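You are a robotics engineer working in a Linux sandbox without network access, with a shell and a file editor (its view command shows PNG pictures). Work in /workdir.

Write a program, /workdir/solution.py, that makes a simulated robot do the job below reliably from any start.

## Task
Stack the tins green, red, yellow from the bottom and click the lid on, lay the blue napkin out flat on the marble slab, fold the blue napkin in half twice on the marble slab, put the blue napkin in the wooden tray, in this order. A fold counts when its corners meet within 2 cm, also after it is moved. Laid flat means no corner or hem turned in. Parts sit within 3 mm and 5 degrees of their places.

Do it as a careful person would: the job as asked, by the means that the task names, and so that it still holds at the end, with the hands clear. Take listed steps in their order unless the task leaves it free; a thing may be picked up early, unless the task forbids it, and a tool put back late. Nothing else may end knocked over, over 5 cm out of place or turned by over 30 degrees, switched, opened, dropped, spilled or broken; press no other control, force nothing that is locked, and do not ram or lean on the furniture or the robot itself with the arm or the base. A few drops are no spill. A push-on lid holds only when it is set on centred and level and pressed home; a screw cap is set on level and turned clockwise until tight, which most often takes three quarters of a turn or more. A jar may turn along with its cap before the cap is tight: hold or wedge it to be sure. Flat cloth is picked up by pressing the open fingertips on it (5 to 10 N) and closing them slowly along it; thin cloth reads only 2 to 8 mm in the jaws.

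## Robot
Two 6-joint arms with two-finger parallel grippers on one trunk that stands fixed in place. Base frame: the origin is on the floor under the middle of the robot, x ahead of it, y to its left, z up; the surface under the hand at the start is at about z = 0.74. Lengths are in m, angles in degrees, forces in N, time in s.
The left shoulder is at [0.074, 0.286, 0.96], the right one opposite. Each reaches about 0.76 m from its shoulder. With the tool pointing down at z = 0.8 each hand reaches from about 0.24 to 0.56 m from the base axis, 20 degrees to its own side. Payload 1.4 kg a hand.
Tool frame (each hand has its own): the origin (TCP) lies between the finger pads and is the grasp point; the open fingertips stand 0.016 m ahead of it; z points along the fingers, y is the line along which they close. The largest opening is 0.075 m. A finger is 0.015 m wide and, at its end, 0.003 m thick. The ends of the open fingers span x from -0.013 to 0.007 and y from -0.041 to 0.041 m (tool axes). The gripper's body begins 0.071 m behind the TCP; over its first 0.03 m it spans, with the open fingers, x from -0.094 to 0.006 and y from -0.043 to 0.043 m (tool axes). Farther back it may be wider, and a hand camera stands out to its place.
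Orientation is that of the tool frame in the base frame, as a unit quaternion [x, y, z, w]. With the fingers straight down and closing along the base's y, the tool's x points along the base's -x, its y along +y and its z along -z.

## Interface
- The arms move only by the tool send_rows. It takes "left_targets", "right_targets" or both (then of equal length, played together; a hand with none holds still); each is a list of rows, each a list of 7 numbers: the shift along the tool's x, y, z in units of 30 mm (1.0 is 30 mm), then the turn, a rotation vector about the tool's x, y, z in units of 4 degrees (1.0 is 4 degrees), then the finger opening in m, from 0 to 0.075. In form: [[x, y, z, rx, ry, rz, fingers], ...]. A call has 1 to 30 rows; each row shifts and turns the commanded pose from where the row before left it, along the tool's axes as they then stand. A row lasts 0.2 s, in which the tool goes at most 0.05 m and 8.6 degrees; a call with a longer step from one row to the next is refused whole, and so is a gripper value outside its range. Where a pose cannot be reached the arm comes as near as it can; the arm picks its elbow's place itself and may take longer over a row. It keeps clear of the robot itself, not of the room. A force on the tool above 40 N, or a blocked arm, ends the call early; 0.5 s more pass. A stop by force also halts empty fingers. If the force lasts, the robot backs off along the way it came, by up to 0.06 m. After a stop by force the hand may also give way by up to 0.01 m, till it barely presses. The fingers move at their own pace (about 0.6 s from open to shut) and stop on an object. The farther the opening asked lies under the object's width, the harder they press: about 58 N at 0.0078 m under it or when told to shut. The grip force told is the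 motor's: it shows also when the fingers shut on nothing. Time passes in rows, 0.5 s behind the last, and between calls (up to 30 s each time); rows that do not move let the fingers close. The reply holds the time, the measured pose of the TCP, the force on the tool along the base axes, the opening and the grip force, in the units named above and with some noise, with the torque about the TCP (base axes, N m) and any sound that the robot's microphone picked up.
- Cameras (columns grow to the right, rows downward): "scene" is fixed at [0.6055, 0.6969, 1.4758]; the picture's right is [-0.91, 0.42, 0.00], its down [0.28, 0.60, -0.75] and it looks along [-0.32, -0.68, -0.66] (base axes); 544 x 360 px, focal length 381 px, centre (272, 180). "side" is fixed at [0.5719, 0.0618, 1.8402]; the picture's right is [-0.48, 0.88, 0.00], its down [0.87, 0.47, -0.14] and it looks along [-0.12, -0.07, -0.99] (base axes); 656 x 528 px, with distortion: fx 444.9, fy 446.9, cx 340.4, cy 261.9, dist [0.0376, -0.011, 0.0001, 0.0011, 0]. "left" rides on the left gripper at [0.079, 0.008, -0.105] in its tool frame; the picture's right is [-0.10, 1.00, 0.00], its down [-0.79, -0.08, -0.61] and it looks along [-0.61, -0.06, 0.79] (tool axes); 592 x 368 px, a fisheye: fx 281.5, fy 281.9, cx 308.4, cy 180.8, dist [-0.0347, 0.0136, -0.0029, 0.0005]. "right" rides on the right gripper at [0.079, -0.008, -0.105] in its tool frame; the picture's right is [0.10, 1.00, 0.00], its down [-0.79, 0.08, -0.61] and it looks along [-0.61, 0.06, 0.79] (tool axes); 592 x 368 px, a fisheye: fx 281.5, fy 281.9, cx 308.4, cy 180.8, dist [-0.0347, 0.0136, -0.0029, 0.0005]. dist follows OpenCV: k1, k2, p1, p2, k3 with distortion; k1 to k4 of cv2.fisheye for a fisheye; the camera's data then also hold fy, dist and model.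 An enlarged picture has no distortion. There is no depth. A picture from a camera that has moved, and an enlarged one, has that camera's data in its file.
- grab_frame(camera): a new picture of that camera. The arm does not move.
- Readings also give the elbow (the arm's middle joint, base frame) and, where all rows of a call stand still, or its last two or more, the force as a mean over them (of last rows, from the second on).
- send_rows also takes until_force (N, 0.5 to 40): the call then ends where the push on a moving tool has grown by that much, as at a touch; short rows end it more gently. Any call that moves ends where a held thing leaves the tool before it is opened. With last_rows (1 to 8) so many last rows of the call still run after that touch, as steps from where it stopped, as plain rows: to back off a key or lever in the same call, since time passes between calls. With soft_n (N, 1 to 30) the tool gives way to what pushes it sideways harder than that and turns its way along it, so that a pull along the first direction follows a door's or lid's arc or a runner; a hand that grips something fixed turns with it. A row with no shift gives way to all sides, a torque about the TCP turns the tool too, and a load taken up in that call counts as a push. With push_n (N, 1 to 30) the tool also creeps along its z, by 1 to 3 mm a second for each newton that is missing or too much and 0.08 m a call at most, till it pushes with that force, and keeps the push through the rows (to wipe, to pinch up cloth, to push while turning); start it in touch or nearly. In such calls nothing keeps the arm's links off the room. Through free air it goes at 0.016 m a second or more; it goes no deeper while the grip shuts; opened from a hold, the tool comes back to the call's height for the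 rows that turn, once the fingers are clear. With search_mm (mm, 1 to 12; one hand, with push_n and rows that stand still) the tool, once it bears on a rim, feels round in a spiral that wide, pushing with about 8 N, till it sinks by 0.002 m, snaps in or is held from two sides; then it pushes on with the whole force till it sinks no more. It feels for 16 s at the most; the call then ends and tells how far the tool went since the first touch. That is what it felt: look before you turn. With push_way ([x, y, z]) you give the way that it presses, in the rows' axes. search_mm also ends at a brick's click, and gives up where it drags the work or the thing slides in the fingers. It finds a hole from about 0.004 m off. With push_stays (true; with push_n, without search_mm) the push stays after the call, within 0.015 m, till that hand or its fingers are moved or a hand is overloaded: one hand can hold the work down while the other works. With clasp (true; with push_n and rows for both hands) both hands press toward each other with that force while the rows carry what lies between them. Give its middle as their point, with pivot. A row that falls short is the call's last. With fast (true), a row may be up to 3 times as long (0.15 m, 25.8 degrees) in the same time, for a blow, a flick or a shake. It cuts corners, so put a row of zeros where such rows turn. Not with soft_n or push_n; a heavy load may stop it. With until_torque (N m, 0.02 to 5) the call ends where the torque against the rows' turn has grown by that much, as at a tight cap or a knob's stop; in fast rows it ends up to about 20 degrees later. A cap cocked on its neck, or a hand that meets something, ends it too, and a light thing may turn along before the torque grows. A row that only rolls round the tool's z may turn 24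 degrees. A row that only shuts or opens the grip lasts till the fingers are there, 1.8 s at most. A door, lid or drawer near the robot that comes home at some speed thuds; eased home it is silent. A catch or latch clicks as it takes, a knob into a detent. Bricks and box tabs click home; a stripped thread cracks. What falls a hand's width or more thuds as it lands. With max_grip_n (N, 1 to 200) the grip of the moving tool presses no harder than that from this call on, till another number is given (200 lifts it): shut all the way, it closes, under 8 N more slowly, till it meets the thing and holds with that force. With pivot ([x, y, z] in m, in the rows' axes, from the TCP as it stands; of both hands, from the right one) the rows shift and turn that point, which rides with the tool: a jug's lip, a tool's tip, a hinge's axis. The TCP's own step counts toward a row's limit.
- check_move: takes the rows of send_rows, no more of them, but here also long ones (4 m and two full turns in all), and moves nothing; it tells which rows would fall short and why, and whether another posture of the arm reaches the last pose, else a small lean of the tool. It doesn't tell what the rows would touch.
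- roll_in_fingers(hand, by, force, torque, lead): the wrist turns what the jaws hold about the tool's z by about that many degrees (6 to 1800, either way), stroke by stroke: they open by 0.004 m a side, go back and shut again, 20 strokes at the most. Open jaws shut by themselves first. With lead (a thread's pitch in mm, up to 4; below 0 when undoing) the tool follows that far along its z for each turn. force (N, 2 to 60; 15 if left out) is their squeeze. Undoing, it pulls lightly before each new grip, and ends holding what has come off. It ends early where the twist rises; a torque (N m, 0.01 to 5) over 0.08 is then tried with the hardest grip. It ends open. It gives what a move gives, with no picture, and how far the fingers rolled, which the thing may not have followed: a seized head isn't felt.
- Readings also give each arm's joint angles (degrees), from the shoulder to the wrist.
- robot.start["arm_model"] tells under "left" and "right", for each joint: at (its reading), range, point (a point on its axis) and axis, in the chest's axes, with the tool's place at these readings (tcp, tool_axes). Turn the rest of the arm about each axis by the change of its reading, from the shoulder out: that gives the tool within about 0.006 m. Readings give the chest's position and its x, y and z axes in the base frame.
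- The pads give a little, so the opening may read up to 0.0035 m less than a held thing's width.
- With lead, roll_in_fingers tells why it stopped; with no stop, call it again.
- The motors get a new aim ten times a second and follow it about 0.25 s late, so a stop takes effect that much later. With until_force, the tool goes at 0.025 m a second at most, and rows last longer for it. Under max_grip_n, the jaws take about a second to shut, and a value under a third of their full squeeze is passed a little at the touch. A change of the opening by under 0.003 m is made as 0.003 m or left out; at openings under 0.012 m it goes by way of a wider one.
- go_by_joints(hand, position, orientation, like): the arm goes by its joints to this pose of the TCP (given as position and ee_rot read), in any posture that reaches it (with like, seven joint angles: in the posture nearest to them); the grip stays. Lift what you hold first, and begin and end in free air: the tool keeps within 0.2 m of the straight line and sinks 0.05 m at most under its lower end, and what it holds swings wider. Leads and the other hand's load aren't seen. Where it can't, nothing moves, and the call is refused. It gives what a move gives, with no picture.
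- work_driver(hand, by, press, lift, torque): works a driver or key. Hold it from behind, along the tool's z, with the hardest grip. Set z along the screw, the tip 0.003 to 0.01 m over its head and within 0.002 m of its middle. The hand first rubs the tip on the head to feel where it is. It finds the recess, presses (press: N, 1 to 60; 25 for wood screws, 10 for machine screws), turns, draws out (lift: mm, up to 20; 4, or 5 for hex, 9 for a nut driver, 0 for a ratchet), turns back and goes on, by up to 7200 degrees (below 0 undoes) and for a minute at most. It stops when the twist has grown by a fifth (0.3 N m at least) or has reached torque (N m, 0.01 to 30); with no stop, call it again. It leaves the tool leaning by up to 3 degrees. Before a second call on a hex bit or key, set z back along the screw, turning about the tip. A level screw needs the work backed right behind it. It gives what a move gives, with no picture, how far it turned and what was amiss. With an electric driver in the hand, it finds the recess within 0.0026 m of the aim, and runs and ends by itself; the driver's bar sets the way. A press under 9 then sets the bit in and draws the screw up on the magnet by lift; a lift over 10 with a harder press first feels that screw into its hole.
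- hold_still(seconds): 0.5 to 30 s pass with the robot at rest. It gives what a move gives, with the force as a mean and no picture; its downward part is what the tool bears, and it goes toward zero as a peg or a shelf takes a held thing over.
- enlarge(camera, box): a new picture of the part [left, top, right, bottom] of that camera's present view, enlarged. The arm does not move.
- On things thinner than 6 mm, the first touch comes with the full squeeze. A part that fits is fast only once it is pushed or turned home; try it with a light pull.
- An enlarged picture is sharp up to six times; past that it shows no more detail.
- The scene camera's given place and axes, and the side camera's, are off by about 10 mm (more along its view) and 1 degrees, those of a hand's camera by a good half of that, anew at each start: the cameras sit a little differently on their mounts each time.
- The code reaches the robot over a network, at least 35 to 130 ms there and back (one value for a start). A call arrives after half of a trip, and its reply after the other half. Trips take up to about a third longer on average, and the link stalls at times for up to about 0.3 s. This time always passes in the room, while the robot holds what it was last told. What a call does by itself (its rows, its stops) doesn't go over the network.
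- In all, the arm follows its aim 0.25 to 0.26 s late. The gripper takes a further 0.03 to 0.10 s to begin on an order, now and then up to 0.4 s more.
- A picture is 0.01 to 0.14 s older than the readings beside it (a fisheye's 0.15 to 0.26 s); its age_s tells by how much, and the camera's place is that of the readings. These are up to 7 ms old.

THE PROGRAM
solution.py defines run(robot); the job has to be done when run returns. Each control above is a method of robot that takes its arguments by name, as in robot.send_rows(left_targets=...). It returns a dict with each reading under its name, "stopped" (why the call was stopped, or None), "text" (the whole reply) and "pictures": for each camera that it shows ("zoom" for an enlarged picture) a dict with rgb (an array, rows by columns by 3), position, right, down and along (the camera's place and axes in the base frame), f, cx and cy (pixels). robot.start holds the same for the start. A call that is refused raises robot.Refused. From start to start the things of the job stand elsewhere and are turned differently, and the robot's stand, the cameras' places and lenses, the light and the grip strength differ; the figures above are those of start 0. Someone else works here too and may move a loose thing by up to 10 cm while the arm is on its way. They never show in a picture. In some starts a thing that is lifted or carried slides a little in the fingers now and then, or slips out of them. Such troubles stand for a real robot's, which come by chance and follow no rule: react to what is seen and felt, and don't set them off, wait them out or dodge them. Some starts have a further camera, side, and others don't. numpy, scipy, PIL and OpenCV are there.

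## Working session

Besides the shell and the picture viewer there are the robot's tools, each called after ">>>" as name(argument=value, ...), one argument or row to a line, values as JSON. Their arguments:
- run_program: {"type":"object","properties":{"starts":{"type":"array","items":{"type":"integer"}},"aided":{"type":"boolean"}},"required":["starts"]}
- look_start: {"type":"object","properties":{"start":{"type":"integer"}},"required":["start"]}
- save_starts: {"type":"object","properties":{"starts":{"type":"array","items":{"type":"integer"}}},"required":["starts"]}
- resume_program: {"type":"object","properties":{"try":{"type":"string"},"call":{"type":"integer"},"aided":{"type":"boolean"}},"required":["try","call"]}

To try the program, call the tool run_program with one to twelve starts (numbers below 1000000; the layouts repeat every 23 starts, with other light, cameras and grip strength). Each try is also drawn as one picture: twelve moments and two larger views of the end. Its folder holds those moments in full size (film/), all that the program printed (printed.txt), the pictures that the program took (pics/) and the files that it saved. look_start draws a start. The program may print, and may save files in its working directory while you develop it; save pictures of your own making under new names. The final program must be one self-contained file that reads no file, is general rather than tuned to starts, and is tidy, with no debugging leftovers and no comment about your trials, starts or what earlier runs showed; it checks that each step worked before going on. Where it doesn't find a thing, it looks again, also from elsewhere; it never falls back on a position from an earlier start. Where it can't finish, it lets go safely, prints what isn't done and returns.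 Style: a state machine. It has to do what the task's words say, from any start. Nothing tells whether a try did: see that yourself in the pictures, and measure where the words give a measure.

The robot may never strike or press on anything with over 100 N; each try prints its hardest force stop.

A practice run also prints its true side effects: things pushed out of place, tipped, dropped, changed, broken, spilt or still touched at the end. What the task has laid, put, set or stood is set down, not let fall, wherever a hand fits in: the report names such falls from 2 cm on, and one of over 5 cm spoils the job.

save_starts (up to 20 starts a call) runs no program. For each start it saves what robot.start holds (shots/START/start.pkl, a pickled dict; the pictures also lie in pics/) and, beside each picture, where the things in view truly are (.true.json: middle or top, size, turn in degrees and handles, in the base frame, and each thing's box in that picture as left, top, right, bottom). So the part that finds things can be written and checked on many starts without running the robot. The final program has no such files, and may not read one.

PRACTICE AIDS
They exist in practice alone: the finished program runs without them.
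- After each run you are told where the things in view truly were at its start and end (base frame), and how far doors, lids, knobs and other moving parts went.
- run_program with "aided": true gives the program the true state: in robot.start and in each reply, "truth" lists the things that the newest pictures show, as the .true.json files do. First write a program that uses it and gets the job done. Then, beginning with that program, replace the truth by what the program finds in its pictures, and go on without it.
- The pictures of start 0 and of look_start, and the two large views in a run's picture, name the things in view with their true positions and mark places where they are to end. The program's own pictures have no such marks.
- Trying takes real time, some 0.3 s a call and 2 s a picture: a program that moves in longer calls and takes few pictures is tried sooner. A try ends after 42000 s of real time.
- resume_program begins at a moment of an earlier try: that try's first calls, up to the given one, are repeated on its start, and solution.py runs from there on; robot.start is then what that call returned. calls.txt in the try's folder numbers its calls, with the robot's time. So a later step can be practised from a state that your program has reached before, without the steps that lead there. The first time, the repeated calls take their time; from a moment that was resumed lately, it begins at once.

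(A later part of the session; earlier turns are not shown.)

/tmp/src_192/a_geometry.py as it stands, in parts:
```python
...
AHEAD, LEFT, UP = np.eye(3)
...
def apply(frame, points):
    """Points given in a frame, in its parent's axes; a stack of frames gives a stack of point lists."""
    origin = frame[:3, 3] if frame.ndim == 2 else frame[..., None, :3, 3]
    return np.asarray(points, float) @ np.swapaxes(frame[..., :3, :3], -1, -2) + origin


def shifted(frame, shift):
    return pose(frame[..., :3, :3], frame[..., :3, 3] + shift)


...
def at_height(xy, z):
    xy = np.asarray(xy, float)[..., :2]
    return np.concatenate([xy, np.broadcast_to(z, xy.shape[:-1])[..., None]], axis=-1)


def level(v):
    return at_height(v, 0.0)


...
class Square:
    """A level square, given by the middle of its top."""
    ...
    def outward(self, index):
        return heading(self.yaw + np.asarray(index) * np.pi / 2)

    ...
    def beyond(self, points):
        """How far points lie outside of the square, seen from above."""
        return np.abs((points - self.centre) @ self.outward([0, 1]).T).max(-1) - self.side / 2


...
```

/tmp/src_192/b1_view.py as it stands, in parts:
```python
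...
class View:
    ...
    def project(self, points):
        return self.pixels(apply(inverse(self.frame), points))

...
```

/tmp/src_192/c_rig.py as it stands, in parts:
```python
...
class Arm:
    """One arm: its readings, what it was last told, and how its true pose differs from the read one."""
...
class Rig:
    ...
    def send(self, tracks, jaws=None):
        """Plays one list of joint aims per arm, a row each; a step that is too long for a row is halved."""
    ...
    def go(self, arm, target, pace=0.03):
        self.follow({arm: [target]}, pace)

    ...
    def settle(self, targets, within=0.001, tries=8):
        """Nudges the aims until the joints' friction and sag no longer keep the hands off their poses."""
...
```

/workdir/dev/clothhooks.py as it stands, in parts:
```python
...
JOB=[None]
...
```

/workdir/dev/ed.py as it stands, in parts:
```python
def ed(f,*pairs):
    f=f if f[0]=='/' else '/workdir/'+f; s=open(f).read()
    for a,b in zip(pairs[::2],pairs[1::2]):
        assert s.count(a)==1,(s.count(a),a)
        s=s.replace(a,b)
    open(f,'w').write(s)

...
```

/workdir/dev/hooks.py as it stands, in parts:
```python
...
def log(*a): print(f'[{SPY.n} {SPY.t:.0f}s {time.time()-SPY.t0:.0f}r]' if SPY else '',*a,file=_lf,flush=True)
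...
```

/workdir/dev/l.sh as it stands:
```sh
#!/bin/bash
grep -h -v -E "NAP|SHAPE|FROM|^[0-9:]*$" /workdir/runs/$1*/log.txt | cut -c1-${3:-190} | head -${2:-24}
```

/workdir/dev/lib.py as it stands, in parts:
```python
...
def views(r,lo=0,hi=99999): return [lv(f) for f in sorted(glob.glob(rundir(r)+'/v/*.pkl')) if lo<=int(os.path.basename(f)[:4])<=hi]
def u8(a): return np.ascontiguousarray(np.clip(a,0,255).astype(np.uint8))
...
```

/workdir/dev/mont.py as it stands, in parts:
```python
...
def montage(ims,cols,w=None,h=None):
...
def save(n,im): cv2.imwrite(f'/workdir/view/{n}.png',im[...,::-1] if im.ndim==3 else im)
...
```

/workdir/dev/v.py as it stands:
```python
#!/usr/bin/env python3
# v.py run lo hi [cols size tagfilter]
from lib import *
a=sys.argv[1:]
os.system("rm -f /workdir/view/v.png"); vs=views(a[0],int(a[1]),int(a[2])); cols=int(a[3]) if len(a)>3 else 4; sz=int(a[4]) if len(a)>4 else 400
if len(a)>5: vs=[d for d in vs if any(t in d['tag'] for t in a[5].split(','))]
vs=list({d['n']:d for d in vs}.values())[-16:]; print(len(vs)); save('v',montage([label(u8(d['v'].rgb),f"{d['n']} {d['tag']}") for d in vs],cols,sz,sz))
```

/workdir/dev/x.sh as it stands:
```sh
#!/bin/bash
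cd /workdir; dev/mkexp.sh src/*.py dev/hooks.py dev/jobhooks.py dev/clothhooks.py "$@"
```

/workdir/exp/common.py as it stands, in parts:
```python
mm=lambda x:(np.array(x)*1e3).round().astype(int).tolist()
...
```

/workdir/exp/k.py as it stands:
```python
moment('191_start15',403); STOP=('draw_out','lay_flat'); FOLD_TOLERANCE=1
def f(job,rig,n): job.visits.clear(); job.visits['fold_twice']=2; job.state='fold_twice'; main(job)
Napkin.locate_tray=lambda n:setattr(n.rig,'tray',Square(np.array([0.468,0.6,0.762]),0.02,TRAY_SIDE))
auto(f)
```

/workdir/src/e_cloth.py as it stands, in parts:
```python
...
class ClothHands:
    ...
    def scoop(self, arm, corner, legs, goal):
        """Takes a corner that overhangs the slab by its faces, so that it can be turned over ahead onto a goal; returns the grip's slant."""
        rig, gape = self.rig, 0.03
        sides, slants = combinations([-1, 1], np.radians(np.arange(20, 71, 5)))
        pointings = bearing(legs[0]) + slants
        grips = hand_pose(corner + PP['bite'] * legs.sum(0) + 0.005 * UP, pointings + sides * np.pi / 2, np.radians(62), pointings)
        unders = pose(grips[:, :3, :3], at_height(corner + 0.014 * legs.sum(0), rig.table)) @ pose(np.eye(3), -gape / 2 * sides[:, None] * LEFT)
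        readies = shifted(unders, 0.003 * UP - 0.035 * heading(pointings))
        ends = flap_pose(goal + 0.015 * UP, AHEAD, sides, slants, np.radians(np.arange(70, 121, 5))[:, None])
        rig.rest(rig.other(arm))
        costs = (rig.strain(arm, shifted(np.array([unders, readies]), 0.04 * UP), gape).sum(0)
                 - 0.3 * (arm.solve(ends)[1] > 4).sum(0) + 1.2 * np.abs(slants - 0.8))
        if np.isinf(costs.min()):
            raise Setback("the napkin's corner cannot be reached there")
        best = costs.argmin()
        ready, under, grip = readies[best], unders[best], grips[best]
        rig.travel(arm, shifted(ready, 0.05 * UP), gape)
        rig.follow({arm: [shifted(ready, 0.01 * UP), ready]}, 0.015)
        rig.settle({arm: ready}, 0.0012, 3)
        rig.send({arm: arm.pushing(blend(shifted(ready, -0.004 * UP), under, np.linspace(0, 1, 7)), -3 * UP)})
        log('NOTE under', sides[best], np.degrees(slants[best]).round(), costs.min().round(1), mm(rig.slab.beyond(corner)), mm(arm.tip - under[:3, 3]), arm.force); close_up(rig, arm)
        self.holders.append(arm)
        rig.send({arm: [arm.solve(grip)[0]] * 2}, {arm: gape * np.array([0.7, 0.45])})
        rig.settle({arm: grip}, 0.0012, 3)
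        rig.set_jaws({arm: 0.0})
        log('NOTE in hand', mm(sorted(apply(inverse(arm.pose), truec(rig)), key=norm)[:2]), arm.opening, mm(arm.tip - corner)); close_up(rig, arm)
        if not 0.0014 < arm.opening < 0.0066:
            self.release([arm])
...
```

```bash
cd /workdir && grep REPLY runs/194*/log.txt | cut -c180-900; diff <(sed -n '/def scoop/,/def sweep/p' runs/193*/solution.py) <(sed -n '/def scoop/,/def sweep/p' runs/194*/solution.py); grep -h "NOTE under" runs/1[89]*/log.txt; cat runs/194*/printed.txt | tail -3
```

```text
 measured one ['stopped in row 7 (right hand): the force on the tool passed its limit at 40 N (the readings are from after the stop); the commanded pose is now the measured one'] [-39.8, -11.9, 0.0, 100.1, 68.0, 89.8, -0.7] [47.2, 49.6, 0.0, 131.9, -61.1, 61.0, -104.7]
[354 508s 104r] NOTE under 17 [11, -6, 3] [-5.4 -7.2  3.8] [31.6439 34.3876]
[359 501s 53r] NOTE under 1 55.0 27 [-8, -18, 55] [-0.6  0.2 -0.9]
[396 551s 101r] NOTE under 1 55.0 31 [-3, -34, 51] [ 0.3 -0.8 -0.1]
[422 585s 121r] NOTE under 1 55.0 30 [-2, -39, 49] [ 0.  -0.4 -0.2]
[448 620s 142r] NOTE under 1 55.0 30 [-3, -32, 52] [-0.4  0.3  0.5]
[474 653s 165r] NOTE under 1 55.0 28 [-1, -36, 50] [ 0.1 -1.   0.4]
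[503 696s 195r] NOTE under 1 55.0 32 [-3, -37, 49] [ 0.1 -0.3  0.1]
[539 745s 239r] NOTE under 1 55.0 32 [-3, -30, 53] [ 0.3 -0.5  0.2]
[565 780s 261r] NOTE under 1 50.0 33 [1, -35, 49] [-1.  -0.1  0.2]
[591 816s 287r] NOTE under 1 55.0 31 [-3, -32, 52] [0.3 1.1 1. ]
[620 858s 317r] NOTE under 1 55.0 31 [-1, -34, 51] [0.1 0.1 0.2]
[646 894s 342r] NOTE under 1 55.0 31 [-1, -30, 52] [ 0.5 -0.1  0.6]
[672 928s 365r] NOTE under 1 50.0 33 [0, -34, 51] [ 0.   0.1 -1.1]
[698 962s 387r] NOTE under 1 55.0 30 [0, -33, 52] [ 0.6 -0.6  0.4]
[724 997s 410r] NOTE under 1 55.0 31 [-2, -32, 52] [-0.1 -1.1 -1. ]
[750 1032s 436r] NOTE under 1 55.0 32 [-1, -36, 50] [ 0.4 -0.1  1.3]
[776 1071s 464r] NOTE under 1 50.0 35 [0, -34, 51] [ 0.6 -0.4  0.9]
[802 1104s 491r] NOTE under 1 50.0 33 [3, -36, 50] [0.8 0.5 0.7]
[828 1141s 516r] NOTE under 1 55.0 31 [-1, -33, 50] [ 0.8 -0.6  1.2]
[854 1174s 538r] NOTE under 1 50.0 33 [0, -33, 52] [-0.3  0.5 -0.7]
[880 1209s 560r] NOTE under 1 55.0 29 [2, -37, 51] [-0.3  0.6  0.4]
[906 1243s 585r] NOTE under 1 50.0 33 [-1, -33, 52] [ 0.2 -0.4 -0.3]
[932 1276s 609r] NOTE under 1 50.0 35 [0, -29, 54] [ 1.   0.3 -0.4]
[961 1319s 640r] NOTE under 1 50.0 34 [0, -34, 52] [-0.4  0.2 -0.3]
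[987 1354s 667r] NOTE under 1 55.0 31 [-1, -33, 52] [-0.2 -0.8  0.4]
[1013 1387s 695r] NOTE under 1 50.0 35 [2, -35, 51] [ 0.7 -0.2  0.3]
[1042 1429s 725r] NOTE under 1 50.0 35 [0, -33, 51] [-0.4  0.3 -0.1]
[1068 1463s 751r] NOTE under 1 55.0 32 [-2, -32, 52] [0.8 0.3 0.3]
[366 517s 43r] NOTE under 1 70.0 35 [6, 1, 1] [-1.8 -4.   4.4]
[409 594s 8r] NOTE under -1 45.0 18 [8, -12, 1] [-1.6 -6.3  6.5]
[410 597s 8r] NOTE under 1 50.0 -2.3 18 [7, -9, 0] [-1.5 -4.8  3.7]
```

```bash
cd /workdir/dev && cat lib.py ck.py | head -40; python3 -c "
from lib import *
ims=[]
for run,n in (('193',412),('192',411),('193',419)):
    d=views(run,n,n)[-1]; v=d['v']; sl=Square(**d['slab']); im=u8(v.rgb).copy()
    for dz,col in ((0,(255,0,0)),(-0.01,(0,255,0))):
        P=sl.centre+sl.outward(3)*0.185+np.linspace(-0.15,0.15,61)[:,None]*sl.outward(0)+dz*UP
        for p in v.project(P): cv2.circle(im,tuple(int(x) for x in np.clip(p,-1e4,1e4)),2,col,-1)
    for s in (-1,1):
        for x in (0.0064,-0.008): cv2.circle(im,tuple(int(x) for x in v.project(apply(d['hand'],np.array([x,s*d['opening']/2,0])))),3,(255,255,0),-1)
    ims.append(im)
save('v',montage(ims,3,520,520))
"
```

```text
import sys,glob,pickle,os
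sys.path.insert(0,'/workdir/dev')
from mont import *
for _f in sorted(glob.glob('/workdir/src/*.py')): exec(compile(open(_f).read(),_f,'exec'))
np.set_printoptions(precision=4, suppress=True, linewidth=180)
def lv(f):
    d=pickle.load(open(f,'rb')); v=View.__new__(View); v.__dict__=d['view']; v.rgb=v.rgb.astype(np.float32); d['v']=v; v.__dict__.setdefault('glare',225)
    if 'slab' in d: d['slab']=Square(**d['slab'])
    return d
def rundir(r): return sorted(glob.glob(f'/workdir/runs/{r}')+glob.glob(f'/workdir/runs/{r}_*'))[0]
def views(r,lo=0,hi=99999): return [lv(f) for f in sorted(glob.glob(rundir(r)+'/v/*.pkl')) if lo<=int(os.path.basename(f)[:4])<=hi]
def u8(a): return np.ascontiguousarray(np.clip(a,0,255).astype(np.uint8))
def ck(run,n=None):
    class U(pickle.Unpickler):
        def persistent_load(s,name): return globals()[name]
    fs=sorted(glob.glob(rundir(run)+'/ck/*.pkl'))
    return U(open(fs[-1] if n is None else f'{rundir(run)}/ck/{n:04d}.pkl','rb')).load()
import json
def things(s): 
    T={}
    for f in glob.glob(f'/workdir/shots/{s}/pics/*.true.json'): T.update({t['name']:t for t in json.load(open(f))['things']})
    return T
class FakeRobot:
    def __init__(s,n): s.start=load(n)
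def fake(n):
    rig=Rig(FakeRobot(n)); T=things(n); rig.slab=Square(np.array(T['marble slab']['top']),0.0,SLAB_SIDE)
    g=np.array(T['green tiffin tin']['centre']); rig.posts['lid']=(at_height(g,0.871),0.045); rig.posts['knob']=(at_height(g,0.888),0.013)
    return rig,T
from lib import *
import lib
mm=lambda x:(np.array(x)*1e3).round().astype(int).tolist()
class U(pickle.Unpickler):
    def persistent_load(s,name): return getattr(lib,name)
def ck(run,n): return U(open(rundir(str(run))+f'/ck/{n:04d}.pkl','rb')).load()
def tc(job,T): sl=job.rig.slab; return sl.centre+(np.array(T['blue napkin']['own_corners'])-T['marble slab']['top'])@yawed(sl.yaw).TTraceback (most recent call last):
  File "<string>", line 5, in <module>
    d=views(run,n,n)[-1]; v=d['v']; sl=Square(**d['slab']); im=u8(v.rgb).copy()
                                       ~~~~~~^^^^^^^^^^^^^
TypeError: lib.Square() argument after ** must be a mapping, not Square
```

View /workdir/view/v.png

```text
The path /workdir/view/v.png does not exist. Please provide a valid path.
```

```bash
cd /workdir/dev && cat > t_edge.py <<'EOF'
from lib import *
ims=[]
for a in sys.argv[1:]:
    run,n=a.split('@'); n=int(n)
    d=views(run,n,n)[-1]; v=d['v']; sl=d['slab']; im=u8(v.rgb).copy()
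    for dz,col in ((0,(255,0,0)),(-0.01,(0,255,0))):
        P=sl.centre+sl.outward(3)*0.185+np.linspace(-0.15,0.15,61)[:,None]*sl.outward(0)+dz*UP
        for p in v.project(P): cv2.circle(im,tuple(int(x) for x in np.clip(p,-1e4,1e4)),2,col,-1)
    for s in (-1,1):
        for x in (0.0064,-0.008): cv2.circle(im,tuple(int(x) for x in v.project(apply(d['hand'],np.array([x,s*d['opening']/2,0])))),3,(255,255,0),-1)
    ims.append(im)
save('v',montage(ims,3,520,520))
EOF
python3 t_edge.py 193@412 192@411 193@419
```

```text
(no output)
```

View /workdir/view/v.png

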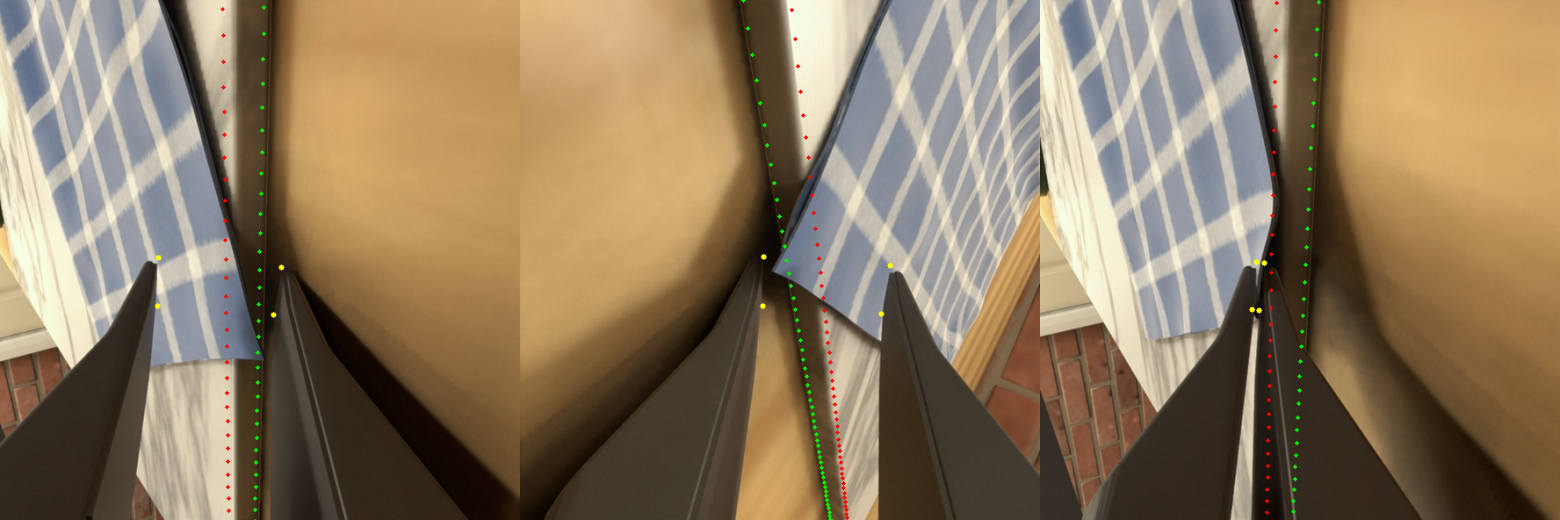

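```bash
cd /workdir && cp exp/k.py /tmp/k_f2.py && cat >> exp/k.py <<'EOF'
_push=Arm.pushing
def pushing(arm,T,F):
    rig=JOB[0].rig; d=level(T[-1,:3,3]-T[0,:3,3])
    for force,dz in ((0,0.003),(0,0.0),(3,0)):
        out=[]
        for s in np.r_[0:1.3:0.14]:
            t=shifted(T[-1],(s-1)*d+dz*UP)
            try: rig.send({arm:[_push(arm,t,-force*UP)]})
            except Setback: out.append('STOP')
            out.append((mm(arm.tip-T[-1,:3,3]),arm.force.round().astype(int).tolist()))
        log(force,dz,*out); log(np.degrees(arm.aim-arm.angles).round(1))
        rig.go(arm,shifted(T[0],0.004*UP),0.01); rig.settle({arm:shifted(T[0],0.004*UP)},0.0012,3)
    raise KeyError
Arm.pushing=pushing
EOF
dev/x.sh exp/common.py exp/k.py; cp /tmp/k_f2.py exp/k.py
```

```text
(no output)
```

>>> resume_program(
  try="191_start15",
  call=403,
  aided=true,
)

```text
start 15: the program ran to its end; ended at 629 s after 46 calls; force stops 0; side effects: none; picture: runs/195_start15/film.png
truly, at the start (base frame, m): green tiffin tin middle [0.295, 0.54, 0.763], turned -90.0 degrees; red tiffin tin middle [0.307, 0.056, 0.763], turned -113.0 degrees; yellow tiffin tin middle [0.277, 0.66, 0.763], turned 119.0 degrees; tiffin lid middle [0.272, -0.083, 0.754], turned 131.0 degrees; blue napkin middle [0.556, 0.024, 0.76], its own corners [[0.559, 0.053, 0.741], [0.631, -0.002, 0.742], [0.59, 0.061, 0.778], [0.464, 0.024, 0.741]], 21% lying open; marble slab top [0.41, 0.29, 0.75], turned -90.0 degrees; lunch tray top [0.468, 0.6, 0.745], turned -89.0 degrees; wooden tray middle [0.468, 0.6, 0.751], turned -89.0 degrees
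truly, at the end (base frame, m): green tiffin tin middle [0.295, 0.54, 0.763], turned -90.0 degrees; red tiffin tin middle [0.295, 0.541, 0.803], turned -43.0 degrees; yellow tiffin tin middle [0.295, 0.542, 0.843], turned 121.0 degrees; tiffin lid middle [0.295, 0.542, 0.874], turned -148.0 degrees; blue napkin middle [0.451, 0.228, 0.752], its own corners [[0.621, 0.251, 0.741], [0.62, 0.245, 0.741], [0.361, 0.082, 0.751], [0.364, 0.094, 0.751]], 50% lying open; marble slab top [0.41, 0.29, 0.75], turned -90.0 degrees; lunch tray top [0.468, 0.6, 0.745], turned -89.0 degrees; wooden tray middle [0.468, 0.6, 0.751], turned -89.0 degrees
```

```bash
cd /workdir && dev/l.sh 195 8 400 | tr -d ','
```

```text
[419 603s 22r] 0 0.003 ([-2 -35 4] [-2 -1 -6]) ([1 -30 6] [0 -1 -1]) ([3 -25 8] [0 0 0]) ([4 -20 10] [1 0 2]) ([5 -14 10] [-1 -2 1]) ([6 -10 10] [0 0 4]) ([7 -5 10] [-1 -2 2]) ([9 -3 10] [-3 -5 4]) ([14 -2 9] [-3 -7 2]) ([16 -2 5] [-2 -6 4])
[419 603s 22r] [ 1.6  0.9 -0.3 -1.  -1.4  0.8]
[433 614s 40r] 0 0.0 ([-1 -34 3] [-1 1 -5]) ([1 -29 5] [-1 -2 4]) ([3 -23 7] [-1 -2 1]) ([4 -18 7] [-1 -2 2]) ([5 -14 7] [-2 -2 3]) ([6 -9 7] [1 -2 0]) ([6 -4 6] [-1 -2 2]) ([8 -3 4] [-3 -5 5]) ([9 -3 1] [-2 -6 4]) ([10 -2 1] [-5 -13 8])
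[433 614s 40r] [ 1.3  1.2 -1.  -1.2 -0.6  0.8]
[445 625s 54r] 3 0 ([-7 -35 0] [-2 -3 2]) ([-5 -33 -1] [-5 -5 8]) ([-2 -30 -1] [-2 -5 6]) ([0 -27 -1] [-4 -6 8]) ([2 -24 0] [-3 -8 9]) ([4 -19 -1] [-6 -10 11]) ([6 -15 0] [-2 -6 8]) ([7 -10 0] [-2 -6 7]) ([9 -5 0] [-3 -10 5]) ([9 -3 -1] [-6 -12 11])
[445 625s 54r] [ 1.5  2.3 -0.2  2.2  0.1  1.4]
[449 628s 58r] Traceback (most recent call last):
  File "solution.py" line 2410 in run
```

```bash
cd /workdir && cat > /tmp/e.py <<'EOF'
import sys; sys.path.insert(0,'/workdir/dev')
from ed import *
ed('src/e_cloth.py',"at_height(corner + 0.014 * legs.sum(0), rig.table)) @","at_height(corner + depth * legs.sum(0), rig.table)) @",
"        rig, gape = self.rig, 0.03\n","        rig, gape = self.rig, 0.03\n        depth = min(0.015, 0.72 * (rig.slab.beyond(corner) - 0.003))\n",
"np.linspace(0, 1, 7)), -3 * UP)","np.linspace(0, 1, 13)), -2.5 * UP)")
EOF
python3 /tmp/e.py; dev/x.sh exp/common.py exp/k.py
```

```text
(no output)
```

>>> resume_program(
  try="191_start15",
  call=403,
  aided=true,
)

```text
start 15: the program ran to its end; ended at 696 s after 74 calls; force stops 0; side effects: none; picture: runs/196_start15/film.png
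truly, at the start (base frame, m): green tiffin tin middle [0.295, 0.54, 0.763], turned -90.0 degrees; red tiffin tin middle [0.307, 0.056, 0.763], turned -113.0 degrees; yellow tiffin tin middle [0.277, 0.66, 0.763], turned 119.0 degrees; tiffin lid middle [0.272, -0.083, 0.754], turned 131.0 degrees; blue napkin middle [0.556, 0.024, 0.76], its own corners [[0.559, 0.053, 0.741], [0.631, -0.002, 0.742], [0.59, 0.061, 0.778], [0.464, 0.024, 0.741]], 21% lying open; marble slab top [0.41, 0.29, 0.75], turned -90.0 degrees; lunch tray top [0.468, 0.6, 0.745], turned -89.0 degrees; wooden tray middle [0.468, 0.6, 0.751], turned -89.0 degrees
truly, at the end (base frame, m): green tiffin tin middle [0.295, 0.54, 0.763], turned -90.0 degrees; red tiffin tin middle [0.295, 0.541, 0.803], turned -43.0 degrees; yellow tiffin tin middle [0.295, 0.542, 0.843], turned 121.0 degrees; tiffin lid middle [0.295, 0.542, 0.874], turned -148.0 degrees; blue napkin middle [0.46, 0.606, 0.748], its own corners [[0.399, 0.523, 0.746], [0.395, 0.525, 0.746], [0.389, 0.524, 0.747], [0.391, 0.529, 0.752]], 26% lying open; marble slab top [0.41, 0.29, 0.75], turned -90.0 degrees; lunch tray top [0.468, 0.6, 0.745], turned -89.0 degrees; wooden tray middle [0.468, 0.6, 0.751], turned -89.0 degrees
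```

```bash
cd /workdir && dev/l.sh 196 40 200; cd dev; python3 v.py 196 427 550 5 320
```

```text
[408 596s 9r] NOTE under 1 50.0 -2.3 18 [7, -10, 0] [-2.1 -5.7  6.9]
[415 602s 22r]   shut [1.8]
[415 602s 22r] NOTE in hand [[-4, -2, -11], [-2, -2, -17]] 0.0018 [4, 17, 6]
[424 615s 60r]   drawn [('left', 2.1, [21, -11, 2], 'yaw -110 z [ 0.06 -0.03 -1.  ]')]
[424 615s 60r] NOTE holds [[21, 131], [12, 13]]
[429 623s 85r] NOTE lower [11, 15, 0] [[0, 5, 1], [4, 11, 1]] [-175.   95.]
[433 626s 98r] NOTE down [[6, 14, 1], [3, 9, 1], [-18, 4, 29], [-18, 11, 28]] tips [-13, 15, 21] [-40, 130, 11] yaw 86 z [-0.01  0.69 -0.72]
[433 626s 98r]   release at [2.1, 1.8]
[439 640s 118r]   seen fold_twice 1 share 0.27 hem [0.161] open 0.26
[442 642s 120r]   swatch top shift [2, 1] fit 0.93 true-found [[-1, 6, -3], [-3, 2, -3], [2, -4, -3], [-2, -1, 3]]
[442 642s 120r]   RESULT fold_twice 9
[442 642s 120r] STATE -> line_up
[443 642s 121r] SPREAD fold_twice [4, 10, 9, 8, 7, 8] [[476, 192, 1], [474, 188, 1], [479, 182, 1], [475, 185, 7]] top 18
[459 669s 166r]   seen slide_to 3 share 0.27 hem [0.156] open 0.26
[459 669s 166r]   RESULT line_up None
[459 669s 166r] STATE -> put_away
[460 669s 167r] SPREAD line_up [5, 11, 10, 9, 7, 6] [[405, 279, 1], [401, 282, 1], [394, 277, 1], [396, 280, 6]] top 16
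[466 679s 188r]   drawn [('left', 2.8, [5, -13, 3], 'yaw 4 z [ 0.3  -0.11 -0.95]')]
[468 686s 215r]   release at [2.1]
[473 693s 228r]   seen put_away 1 share 0.26 hem [0.158] open 0.26
[473 693s 228r]   RESULT put_away None
[476 696s 230r]   swatch top shift [-4, -4] fit 0.92 true-found [[9, -4, -8], [5, -2, -8], [-1, -3, -7], [1, 2, -2]]
[476 696s 230r] STATE -> finish
[477 696s 230r] SPREAD put_away [4, 10, 12, 6, 8, 7] [[399, 523, -4], [395, 525, -4], [389, 524, -3], [391, 529, 2]] top 11
[477 696s 230r] END
13
```

View /workdir/view/v.png

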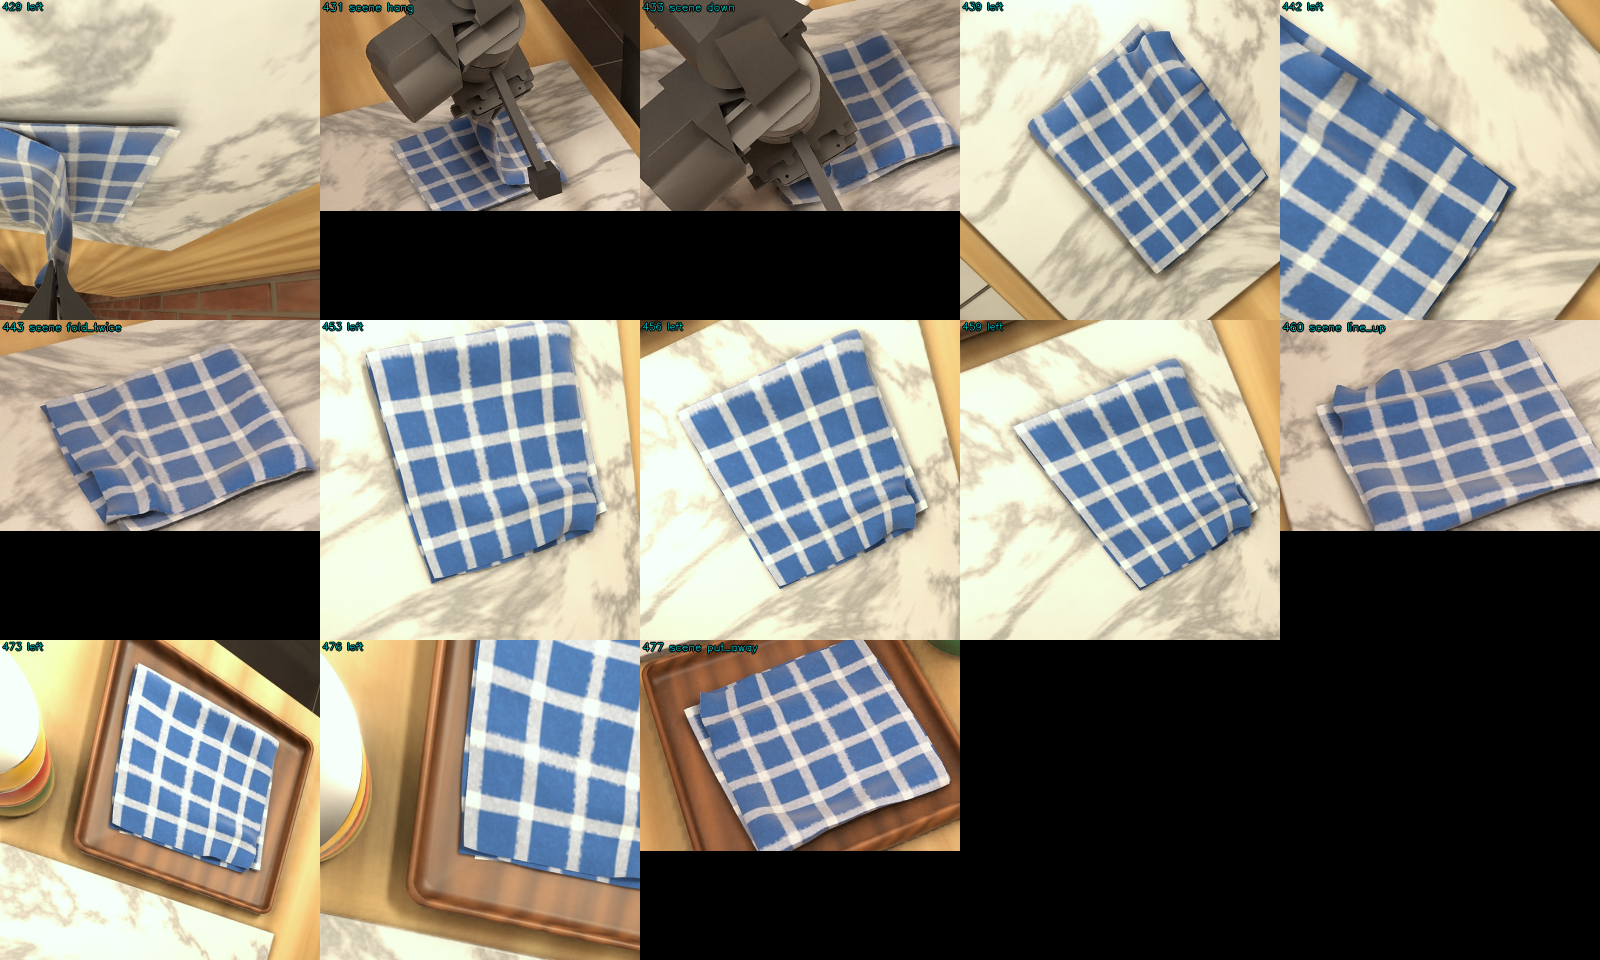

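```bash
cd /workdir && cp -r src /tmp/src_196; cd dev; cat seq.py rem.py | head -40; python3 seq.py 155 | cut -c1-900
```

```text
import sys,glob,re,os
AB=dict(find_parts='P',move_part='',find_napkin='n',draw_out='D',stretch='',lay_flat='L',scrape='sc',sweep='sw',centre='c',fold_once='F1',fold_twice='F2',line_up='li',put_away='PA',tuck_in='tu',finish='FIN',done='DONE',fetch='fe',calibrate='cal')
for d in sorted(glob.glob(f'/workdir/runs/{sys.argv[1]}*')):
    o=[]; last=''
    for l in open(d+'/log.txt'):
        m=re.match(r'\[(\d+) (\d+)s (\d+)r\] (.*)',l)
        if not m: continue
        n,s,r,t=m.groups(); last=f'{s}s {r}r'
        if t.startswith('STATE'):
            a=AB.get(t.split()[-1],t.split()[-1])
            if a: o.append(a+(n if len(sys.argv)>2 else ''))
        elif t.startswith('SETBACK'): o.append('!'+re.sub(r"['\"]\) \[.*",'',t)[-22:]+'!')
        elif 'Traceback' in t: o.append('CRASH')
    print(os.path.basename(d),last,' '.join(o))
# rem.py runs who first count: before/after pairs
from lib import *
a=sys.argv[1:]; S=int(os.environ.get('S',300)); ims=[]
def plan(n,r=195):
    im=cv2.imdecode(n['im'],1); h=im.shape[0]//2
    px=lambda p:tuple(int(v) for v in (np.array(p)-n['centre'])[:2]*1000+h)
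    if n['true'] is not None:
        for p,c in zip(n['true'],[(255,0,0),(255,255,0),(0,255,0),(255,0,255)]): cv2.circle(im,px(p),3+int(max(p[2]-n['slab']['centre'][2],0)*500),c,2)
    x,y=px(n['c']); return cv2.resize(cv2.getRectSubPix(im,(2*r,2*r),(x,y)),(S,S),interpolation=cv2.INTER_AREA)
import re
for d in sorted(sum([glob.glob(f'/workdir/runs/{x}*') for x in a[0].split(',')],[])):
    ns=[pickle.load(open(f,'rb')) for f in sorted(glob.glob(d+'/n/*.pkl'))]
    fl={int(l[1:].split()[0]):eval(re.search(r'flaw (\[.*?\])',l).group(1)) for l in open(d+'/log.txt') if '  flaw' in l}
    for p,n in zip(ns,ns[1:]):
        if n['who']==a[1]:
            im=plan(p); f=[v for k,v in fl.items() if p['n']<=k<n['n']]
            if f: cv2.drawMarker(im,tuple(int(S/2+v*S/390) for v in f[0]),(255,0,0),0,16,2)
            ims+=[label(im,f"{d[-2:]} {p['n']} {p['open']}"),label(plan(n),f"-> {n['open']}")]
print(len(ims)//2); save('v',montage(ims[2*int(a[2]):2*int(a[2])+2*int(a[3])],6,S,S))
155_start46 1801s 5609r P n D !annot be reached there! n D !s now the measured one! n D L sc sw sc F1 !me up in a clean ridge! n sw sc F1 F2 li !annot be reached there! n D L sc sw sc sw sc L D L !s now the measured one! n D D D L sc F1 F2
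155_start48 1754s 5575r P n D D L sc F1 F2 L sc F1 F2 !me up in a clean ridge! n F2 !s now the measured one! n D D D L sc F1 c D L F1 F2 li PA fe n D
155_start50 1720s 5595r P n D L sc sw sc F1 F2 li D D D L F1 F2 !me up in a clean ridge! n F2 D L F1 !me up in a clean ridge! n sc F1 F2 D !up between the fingers! n D !ipped from the fingers! n D D L F1
155_start51 756s 735r P !s now the measured one! P !s now the measured one! P !('not in sight: yellow! P !('not in sight: yellow! P !('not in sight: yellow! P !('not in sight: yellow! P !('not in sight: yellow! P !('not in sight: yellow! P !('not in sight: yellow! P !('not in sight: yellow! P
155_start53 1603s 5537r P n D D D D L sc sw F1 F2 D fe n D D D D L sc F1 c D L sc sw
155_start55 1642s 4765r P n D L c F1 F2 li sc F1 F2 li D D D L sc sw sc F1 F2 !me up in a clean ridge! n F2 li PA FIN DONE
155_start56 1818s 5645r P n D L sc F1 F2 !s now the measured one! n D D D L sc F1 F2 L sc sw sc F1 F2 !me up in a clean ridge! n F2 li n D D L sc sw sc sw F1 F2
155_start57 1795s 5415r P n D L sc sw sc F1 F2 D L L D D D !up between the fingers! n L sc sw F1 L D D L sc sw sc sw sc L sc F1 F2 li PA FIN DONE
155_start59 1560s 5571r P !s now the measured one! P n D L sc F1 F2 !me up in a clean ridge! n D D D D D D D L sc sw sc F1 F2 D D D
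155_start62 748s 738r P ! stopped: out of reach! P !ck is not where it was! P !ck is not where it was! P !ack('not in sight: red! P !ack('not in sight: red! P !ack('not in sight: red! P !ack('not in sight: red! P !ack('not in sight: red! P !ack('not in sight: red! P !ack('not in sight: red! P
155_start63 1611s 5520r P n D !annot be reached there! n D L !up between the fingers! n L !ipped from the fingers! n D D D D D D D D D L L D D D D D
155_start64 1694s 5593r P n D D L !ipped from the fingers! n D D L sc sw sc F1 F2 D D D L L D D D sc sw sc F1 F2
```

```bash
cd /workdir && for s in 51 62; do echo == $s; grep -v -E "^[0-9:]*$" runs/155_start$s/log.txt | cut -c1-250 | head -22; done; grep -h "SETBACK.*measured one" runs/155*/log.txt | sed -E 's/\(the readings.*measured one//' | cut -c1-260
```

```text
== 51
[71 88s 87r] STATE -> find_parts
[79 104s 101r] STATE -> move_part
[80 108s 104r] PLAN red left [0.2702 0.4457 0.8233]
[83 110s 107r]   refind green [0.2719 0.4456 0.7835] [-0.3 -0.9]
[87 116s 112r]   refind red [ 0.3421 -0.068   0.7851] [-0.5  0.2]
[90 118s 114r]   refind red [ 0.3408 -0.069   0.7852] [-0.3  0.2]
[97 124s 120r]   grip red [ -5.4  42.  -14.8] tilt [-0.2 -1.1] open 0.0034
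[102 135s 133r]   grip red [ -4.4  40.8 -16.6] tilt [1.9 1. ] open 0.0034
[106 137s 137r]   grip red [ -4.2  40.6 -17. ] tilt [-0.2  0.2] open 0.0034
[106 137s 137r]   aimed (array([ 1.,  2., 58.]), 1) [-1.1 -0.8 61.9]
[111 141s 141r]   grip red [ -4.4  40.8 -16.7] tilt [ 0.2 -0.2] open 0.0034
[121 149s 153r]   REPLY send_rows stopped in row 1 (left hand): the force on the tool passed its limit at 45 N (the readings are from after the stop); the commanded pose is now the measured one ['stopped in row 1 (left hand): the force on the tool pa
[121 149s 153r] SETBACK move_part Setback('the arm was stopped: stopped in row 1 (left hand): the force on the tool passed its limit at 45 N (the readings are from after the stop); the commanded pose is now the measured one') ['move_part', 'move_next
[121 149s 153r] STATE -> find_parts
[128 160s 163r] STATE -> move_part
[129 163s 165r] PLAN red left [0.2717 0.4459 0.8244]
[133 166s 168r]   refind red [0.271  0.4458 0.8287] [-3.3 -4.4]
[136 168s 170r]   refind red [0.2709 0.4452 0.8298] [-2.9 -3.8]
[145 175s 178r]   grip red [ -4.   41.2 -15.5] tilt [-1.1 -3.9] open 0.0034
[149 183s 187r]   grip red [ -4.   41.1 -15.4] tilt [ 0.5 -0.2] open 0.0034
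[152 185s 190r]   grip red [ -4.1  41.2 -15.2] tilt [ 0.2 -0.1] open 0.0034
[152 185s 190r]   aimed (array([ 1.,  3., 59.]), 1) [ 0.5  1.  61.6]
== 62
[71 91s 89r] STATE -> find_parts
[79 108s 102r] STATE -> move_part
[80 112s 105r] PLAN red right [0.39   0.     0.7938]
[84 116s 109r]   refind red [ 0.4169 -0.2723  0.7849] [0.1 0.2]
[87 118s 111r]   refind red [ 0.4175 -0.2727  0.7855] [-0.   0.2]
[96 126s 119r]   grip red [ -4.4 -41.7 -15.3] tilt [0.8 1.2] open 0.0032
[101 135s 129r]   grip red [ -5.4 -41.4 -13.2] tilt [ 1.9 -1.1] open 0.0032
[116 147s 143r]   refind red [0.3929 0.0001 0.7882] [-0.5 -1.4]
[116 147s 143r] STATE -> move_part
[117 151s 145r] PLAN red left [0.3714 0.2428 0.8225]
[120 154s 149r]   refind green [0.3702 0.245  0.7845] [ 0.6 -0.2]
[124 159s 152r]   refind red [ 0.391  -0.0026  0.7944] [-0.4  0.1]
[127 161s 154r]   refind red [ 0.391  -0.0038  0.795 ] [-0.4  0.3]
[135 168s 162r]   grip red [ -6.   42.  -15.2] tilt [ 0.1 -1.4] open 0.0036
[141 177s 175r]   grip red [ -5.1  40.8 -17.7] tilt [1.1 1. ] open 0.0036
[144 179s 178r]   grip red [ -5.2  40.8 -17.6] tilt [0.2 0.3] open 0.0036
[144 179s 178r]   aimed (array([ 1.,  1., 59.]), 1) [-0.1 -1.3 61.6]
[149 183s 183r]   grip red [ -5.   40.6 -18. ] tilt [0.2 0.2] open 0.0036
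[161 193s 197r]   REPLY send_rows None ["left hand out of reach, approached as far as the arm can: row 1 (row 1: the arm can't take that pose from this posture; short by 0.0 m and 3.0 degrees)"] [14.7, 19.0, 0.0, 117.0, 30.8, 96.9, 38.6] [-38.3, -11.
[161 193s 197r] SETBACK move_part Setback('the arm was stopped: out of reach') ['move_part', 'move_next', 'let_go', 'set_jaws', 'send']
[161 193s 197r] STATE -> find_parts
[168 206s 208r] STATE -> move_part
[313 400s 732r] SETBACK draw_out Setback('the arm was stopped: stopped in row 4 (right hand): the held thing left the tool; the commanded pose is now the measured one') ['draw_out', 'draw_out', 'take_corner', '_gn', 'gather', 'send']
[812 1408s 4244r] SETBACK lay_flat Setback('the arm was stopped: stopped in row 21 (left hand): the held thing left the tool; the commanded pose is now the measured one') ['lay_flat', 'lay_flat', 'carry', '_fo', 'follow', 'send']
[544 895s 2541r] SETBACK fold_twice Setback('the arm was stopped: stopped in row 3 (left hand): the held thing left the tool; the commanded pose is now the measured one') ['fold_twice', 'fold_twice', '_gn', 'gather', 'send', 'send']
[121 149s 153r] SETBACK move_part Setback('the arm was stopped: stopped in row 1 (left hand): the force on the tool passed its limit at 45 N ') ['move_part', 'move_next', 'let_go', 'set_jaws', 'send']
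[239 264s 281r] SETBACK move_part Setback('the arm was stopped: stopped in row 15 (left hand): the held thing left the tool; the commanded pose is now the measured one') ['move_part', 'move_next', 'carry', '_fo', 'follow', 'send']
[438 591s 1450r] SETBACK fold_twice Setback('the arm was stopped: stopped in row 5 (left hand): the held thing left the tool; the commanded pose is now the measured one') ['fold_twice', 'fold_twice', '_gn', 'gather', 'send']
[155 189s 198r] SETBACK move_part Setback('the arm was stopped: stopped in row 4 (left hand): the held thing left the tool; the commanded pose is now the measured one') ['move_part', 'move_next', 'carry', '_fo', 'follow', 'send']
```

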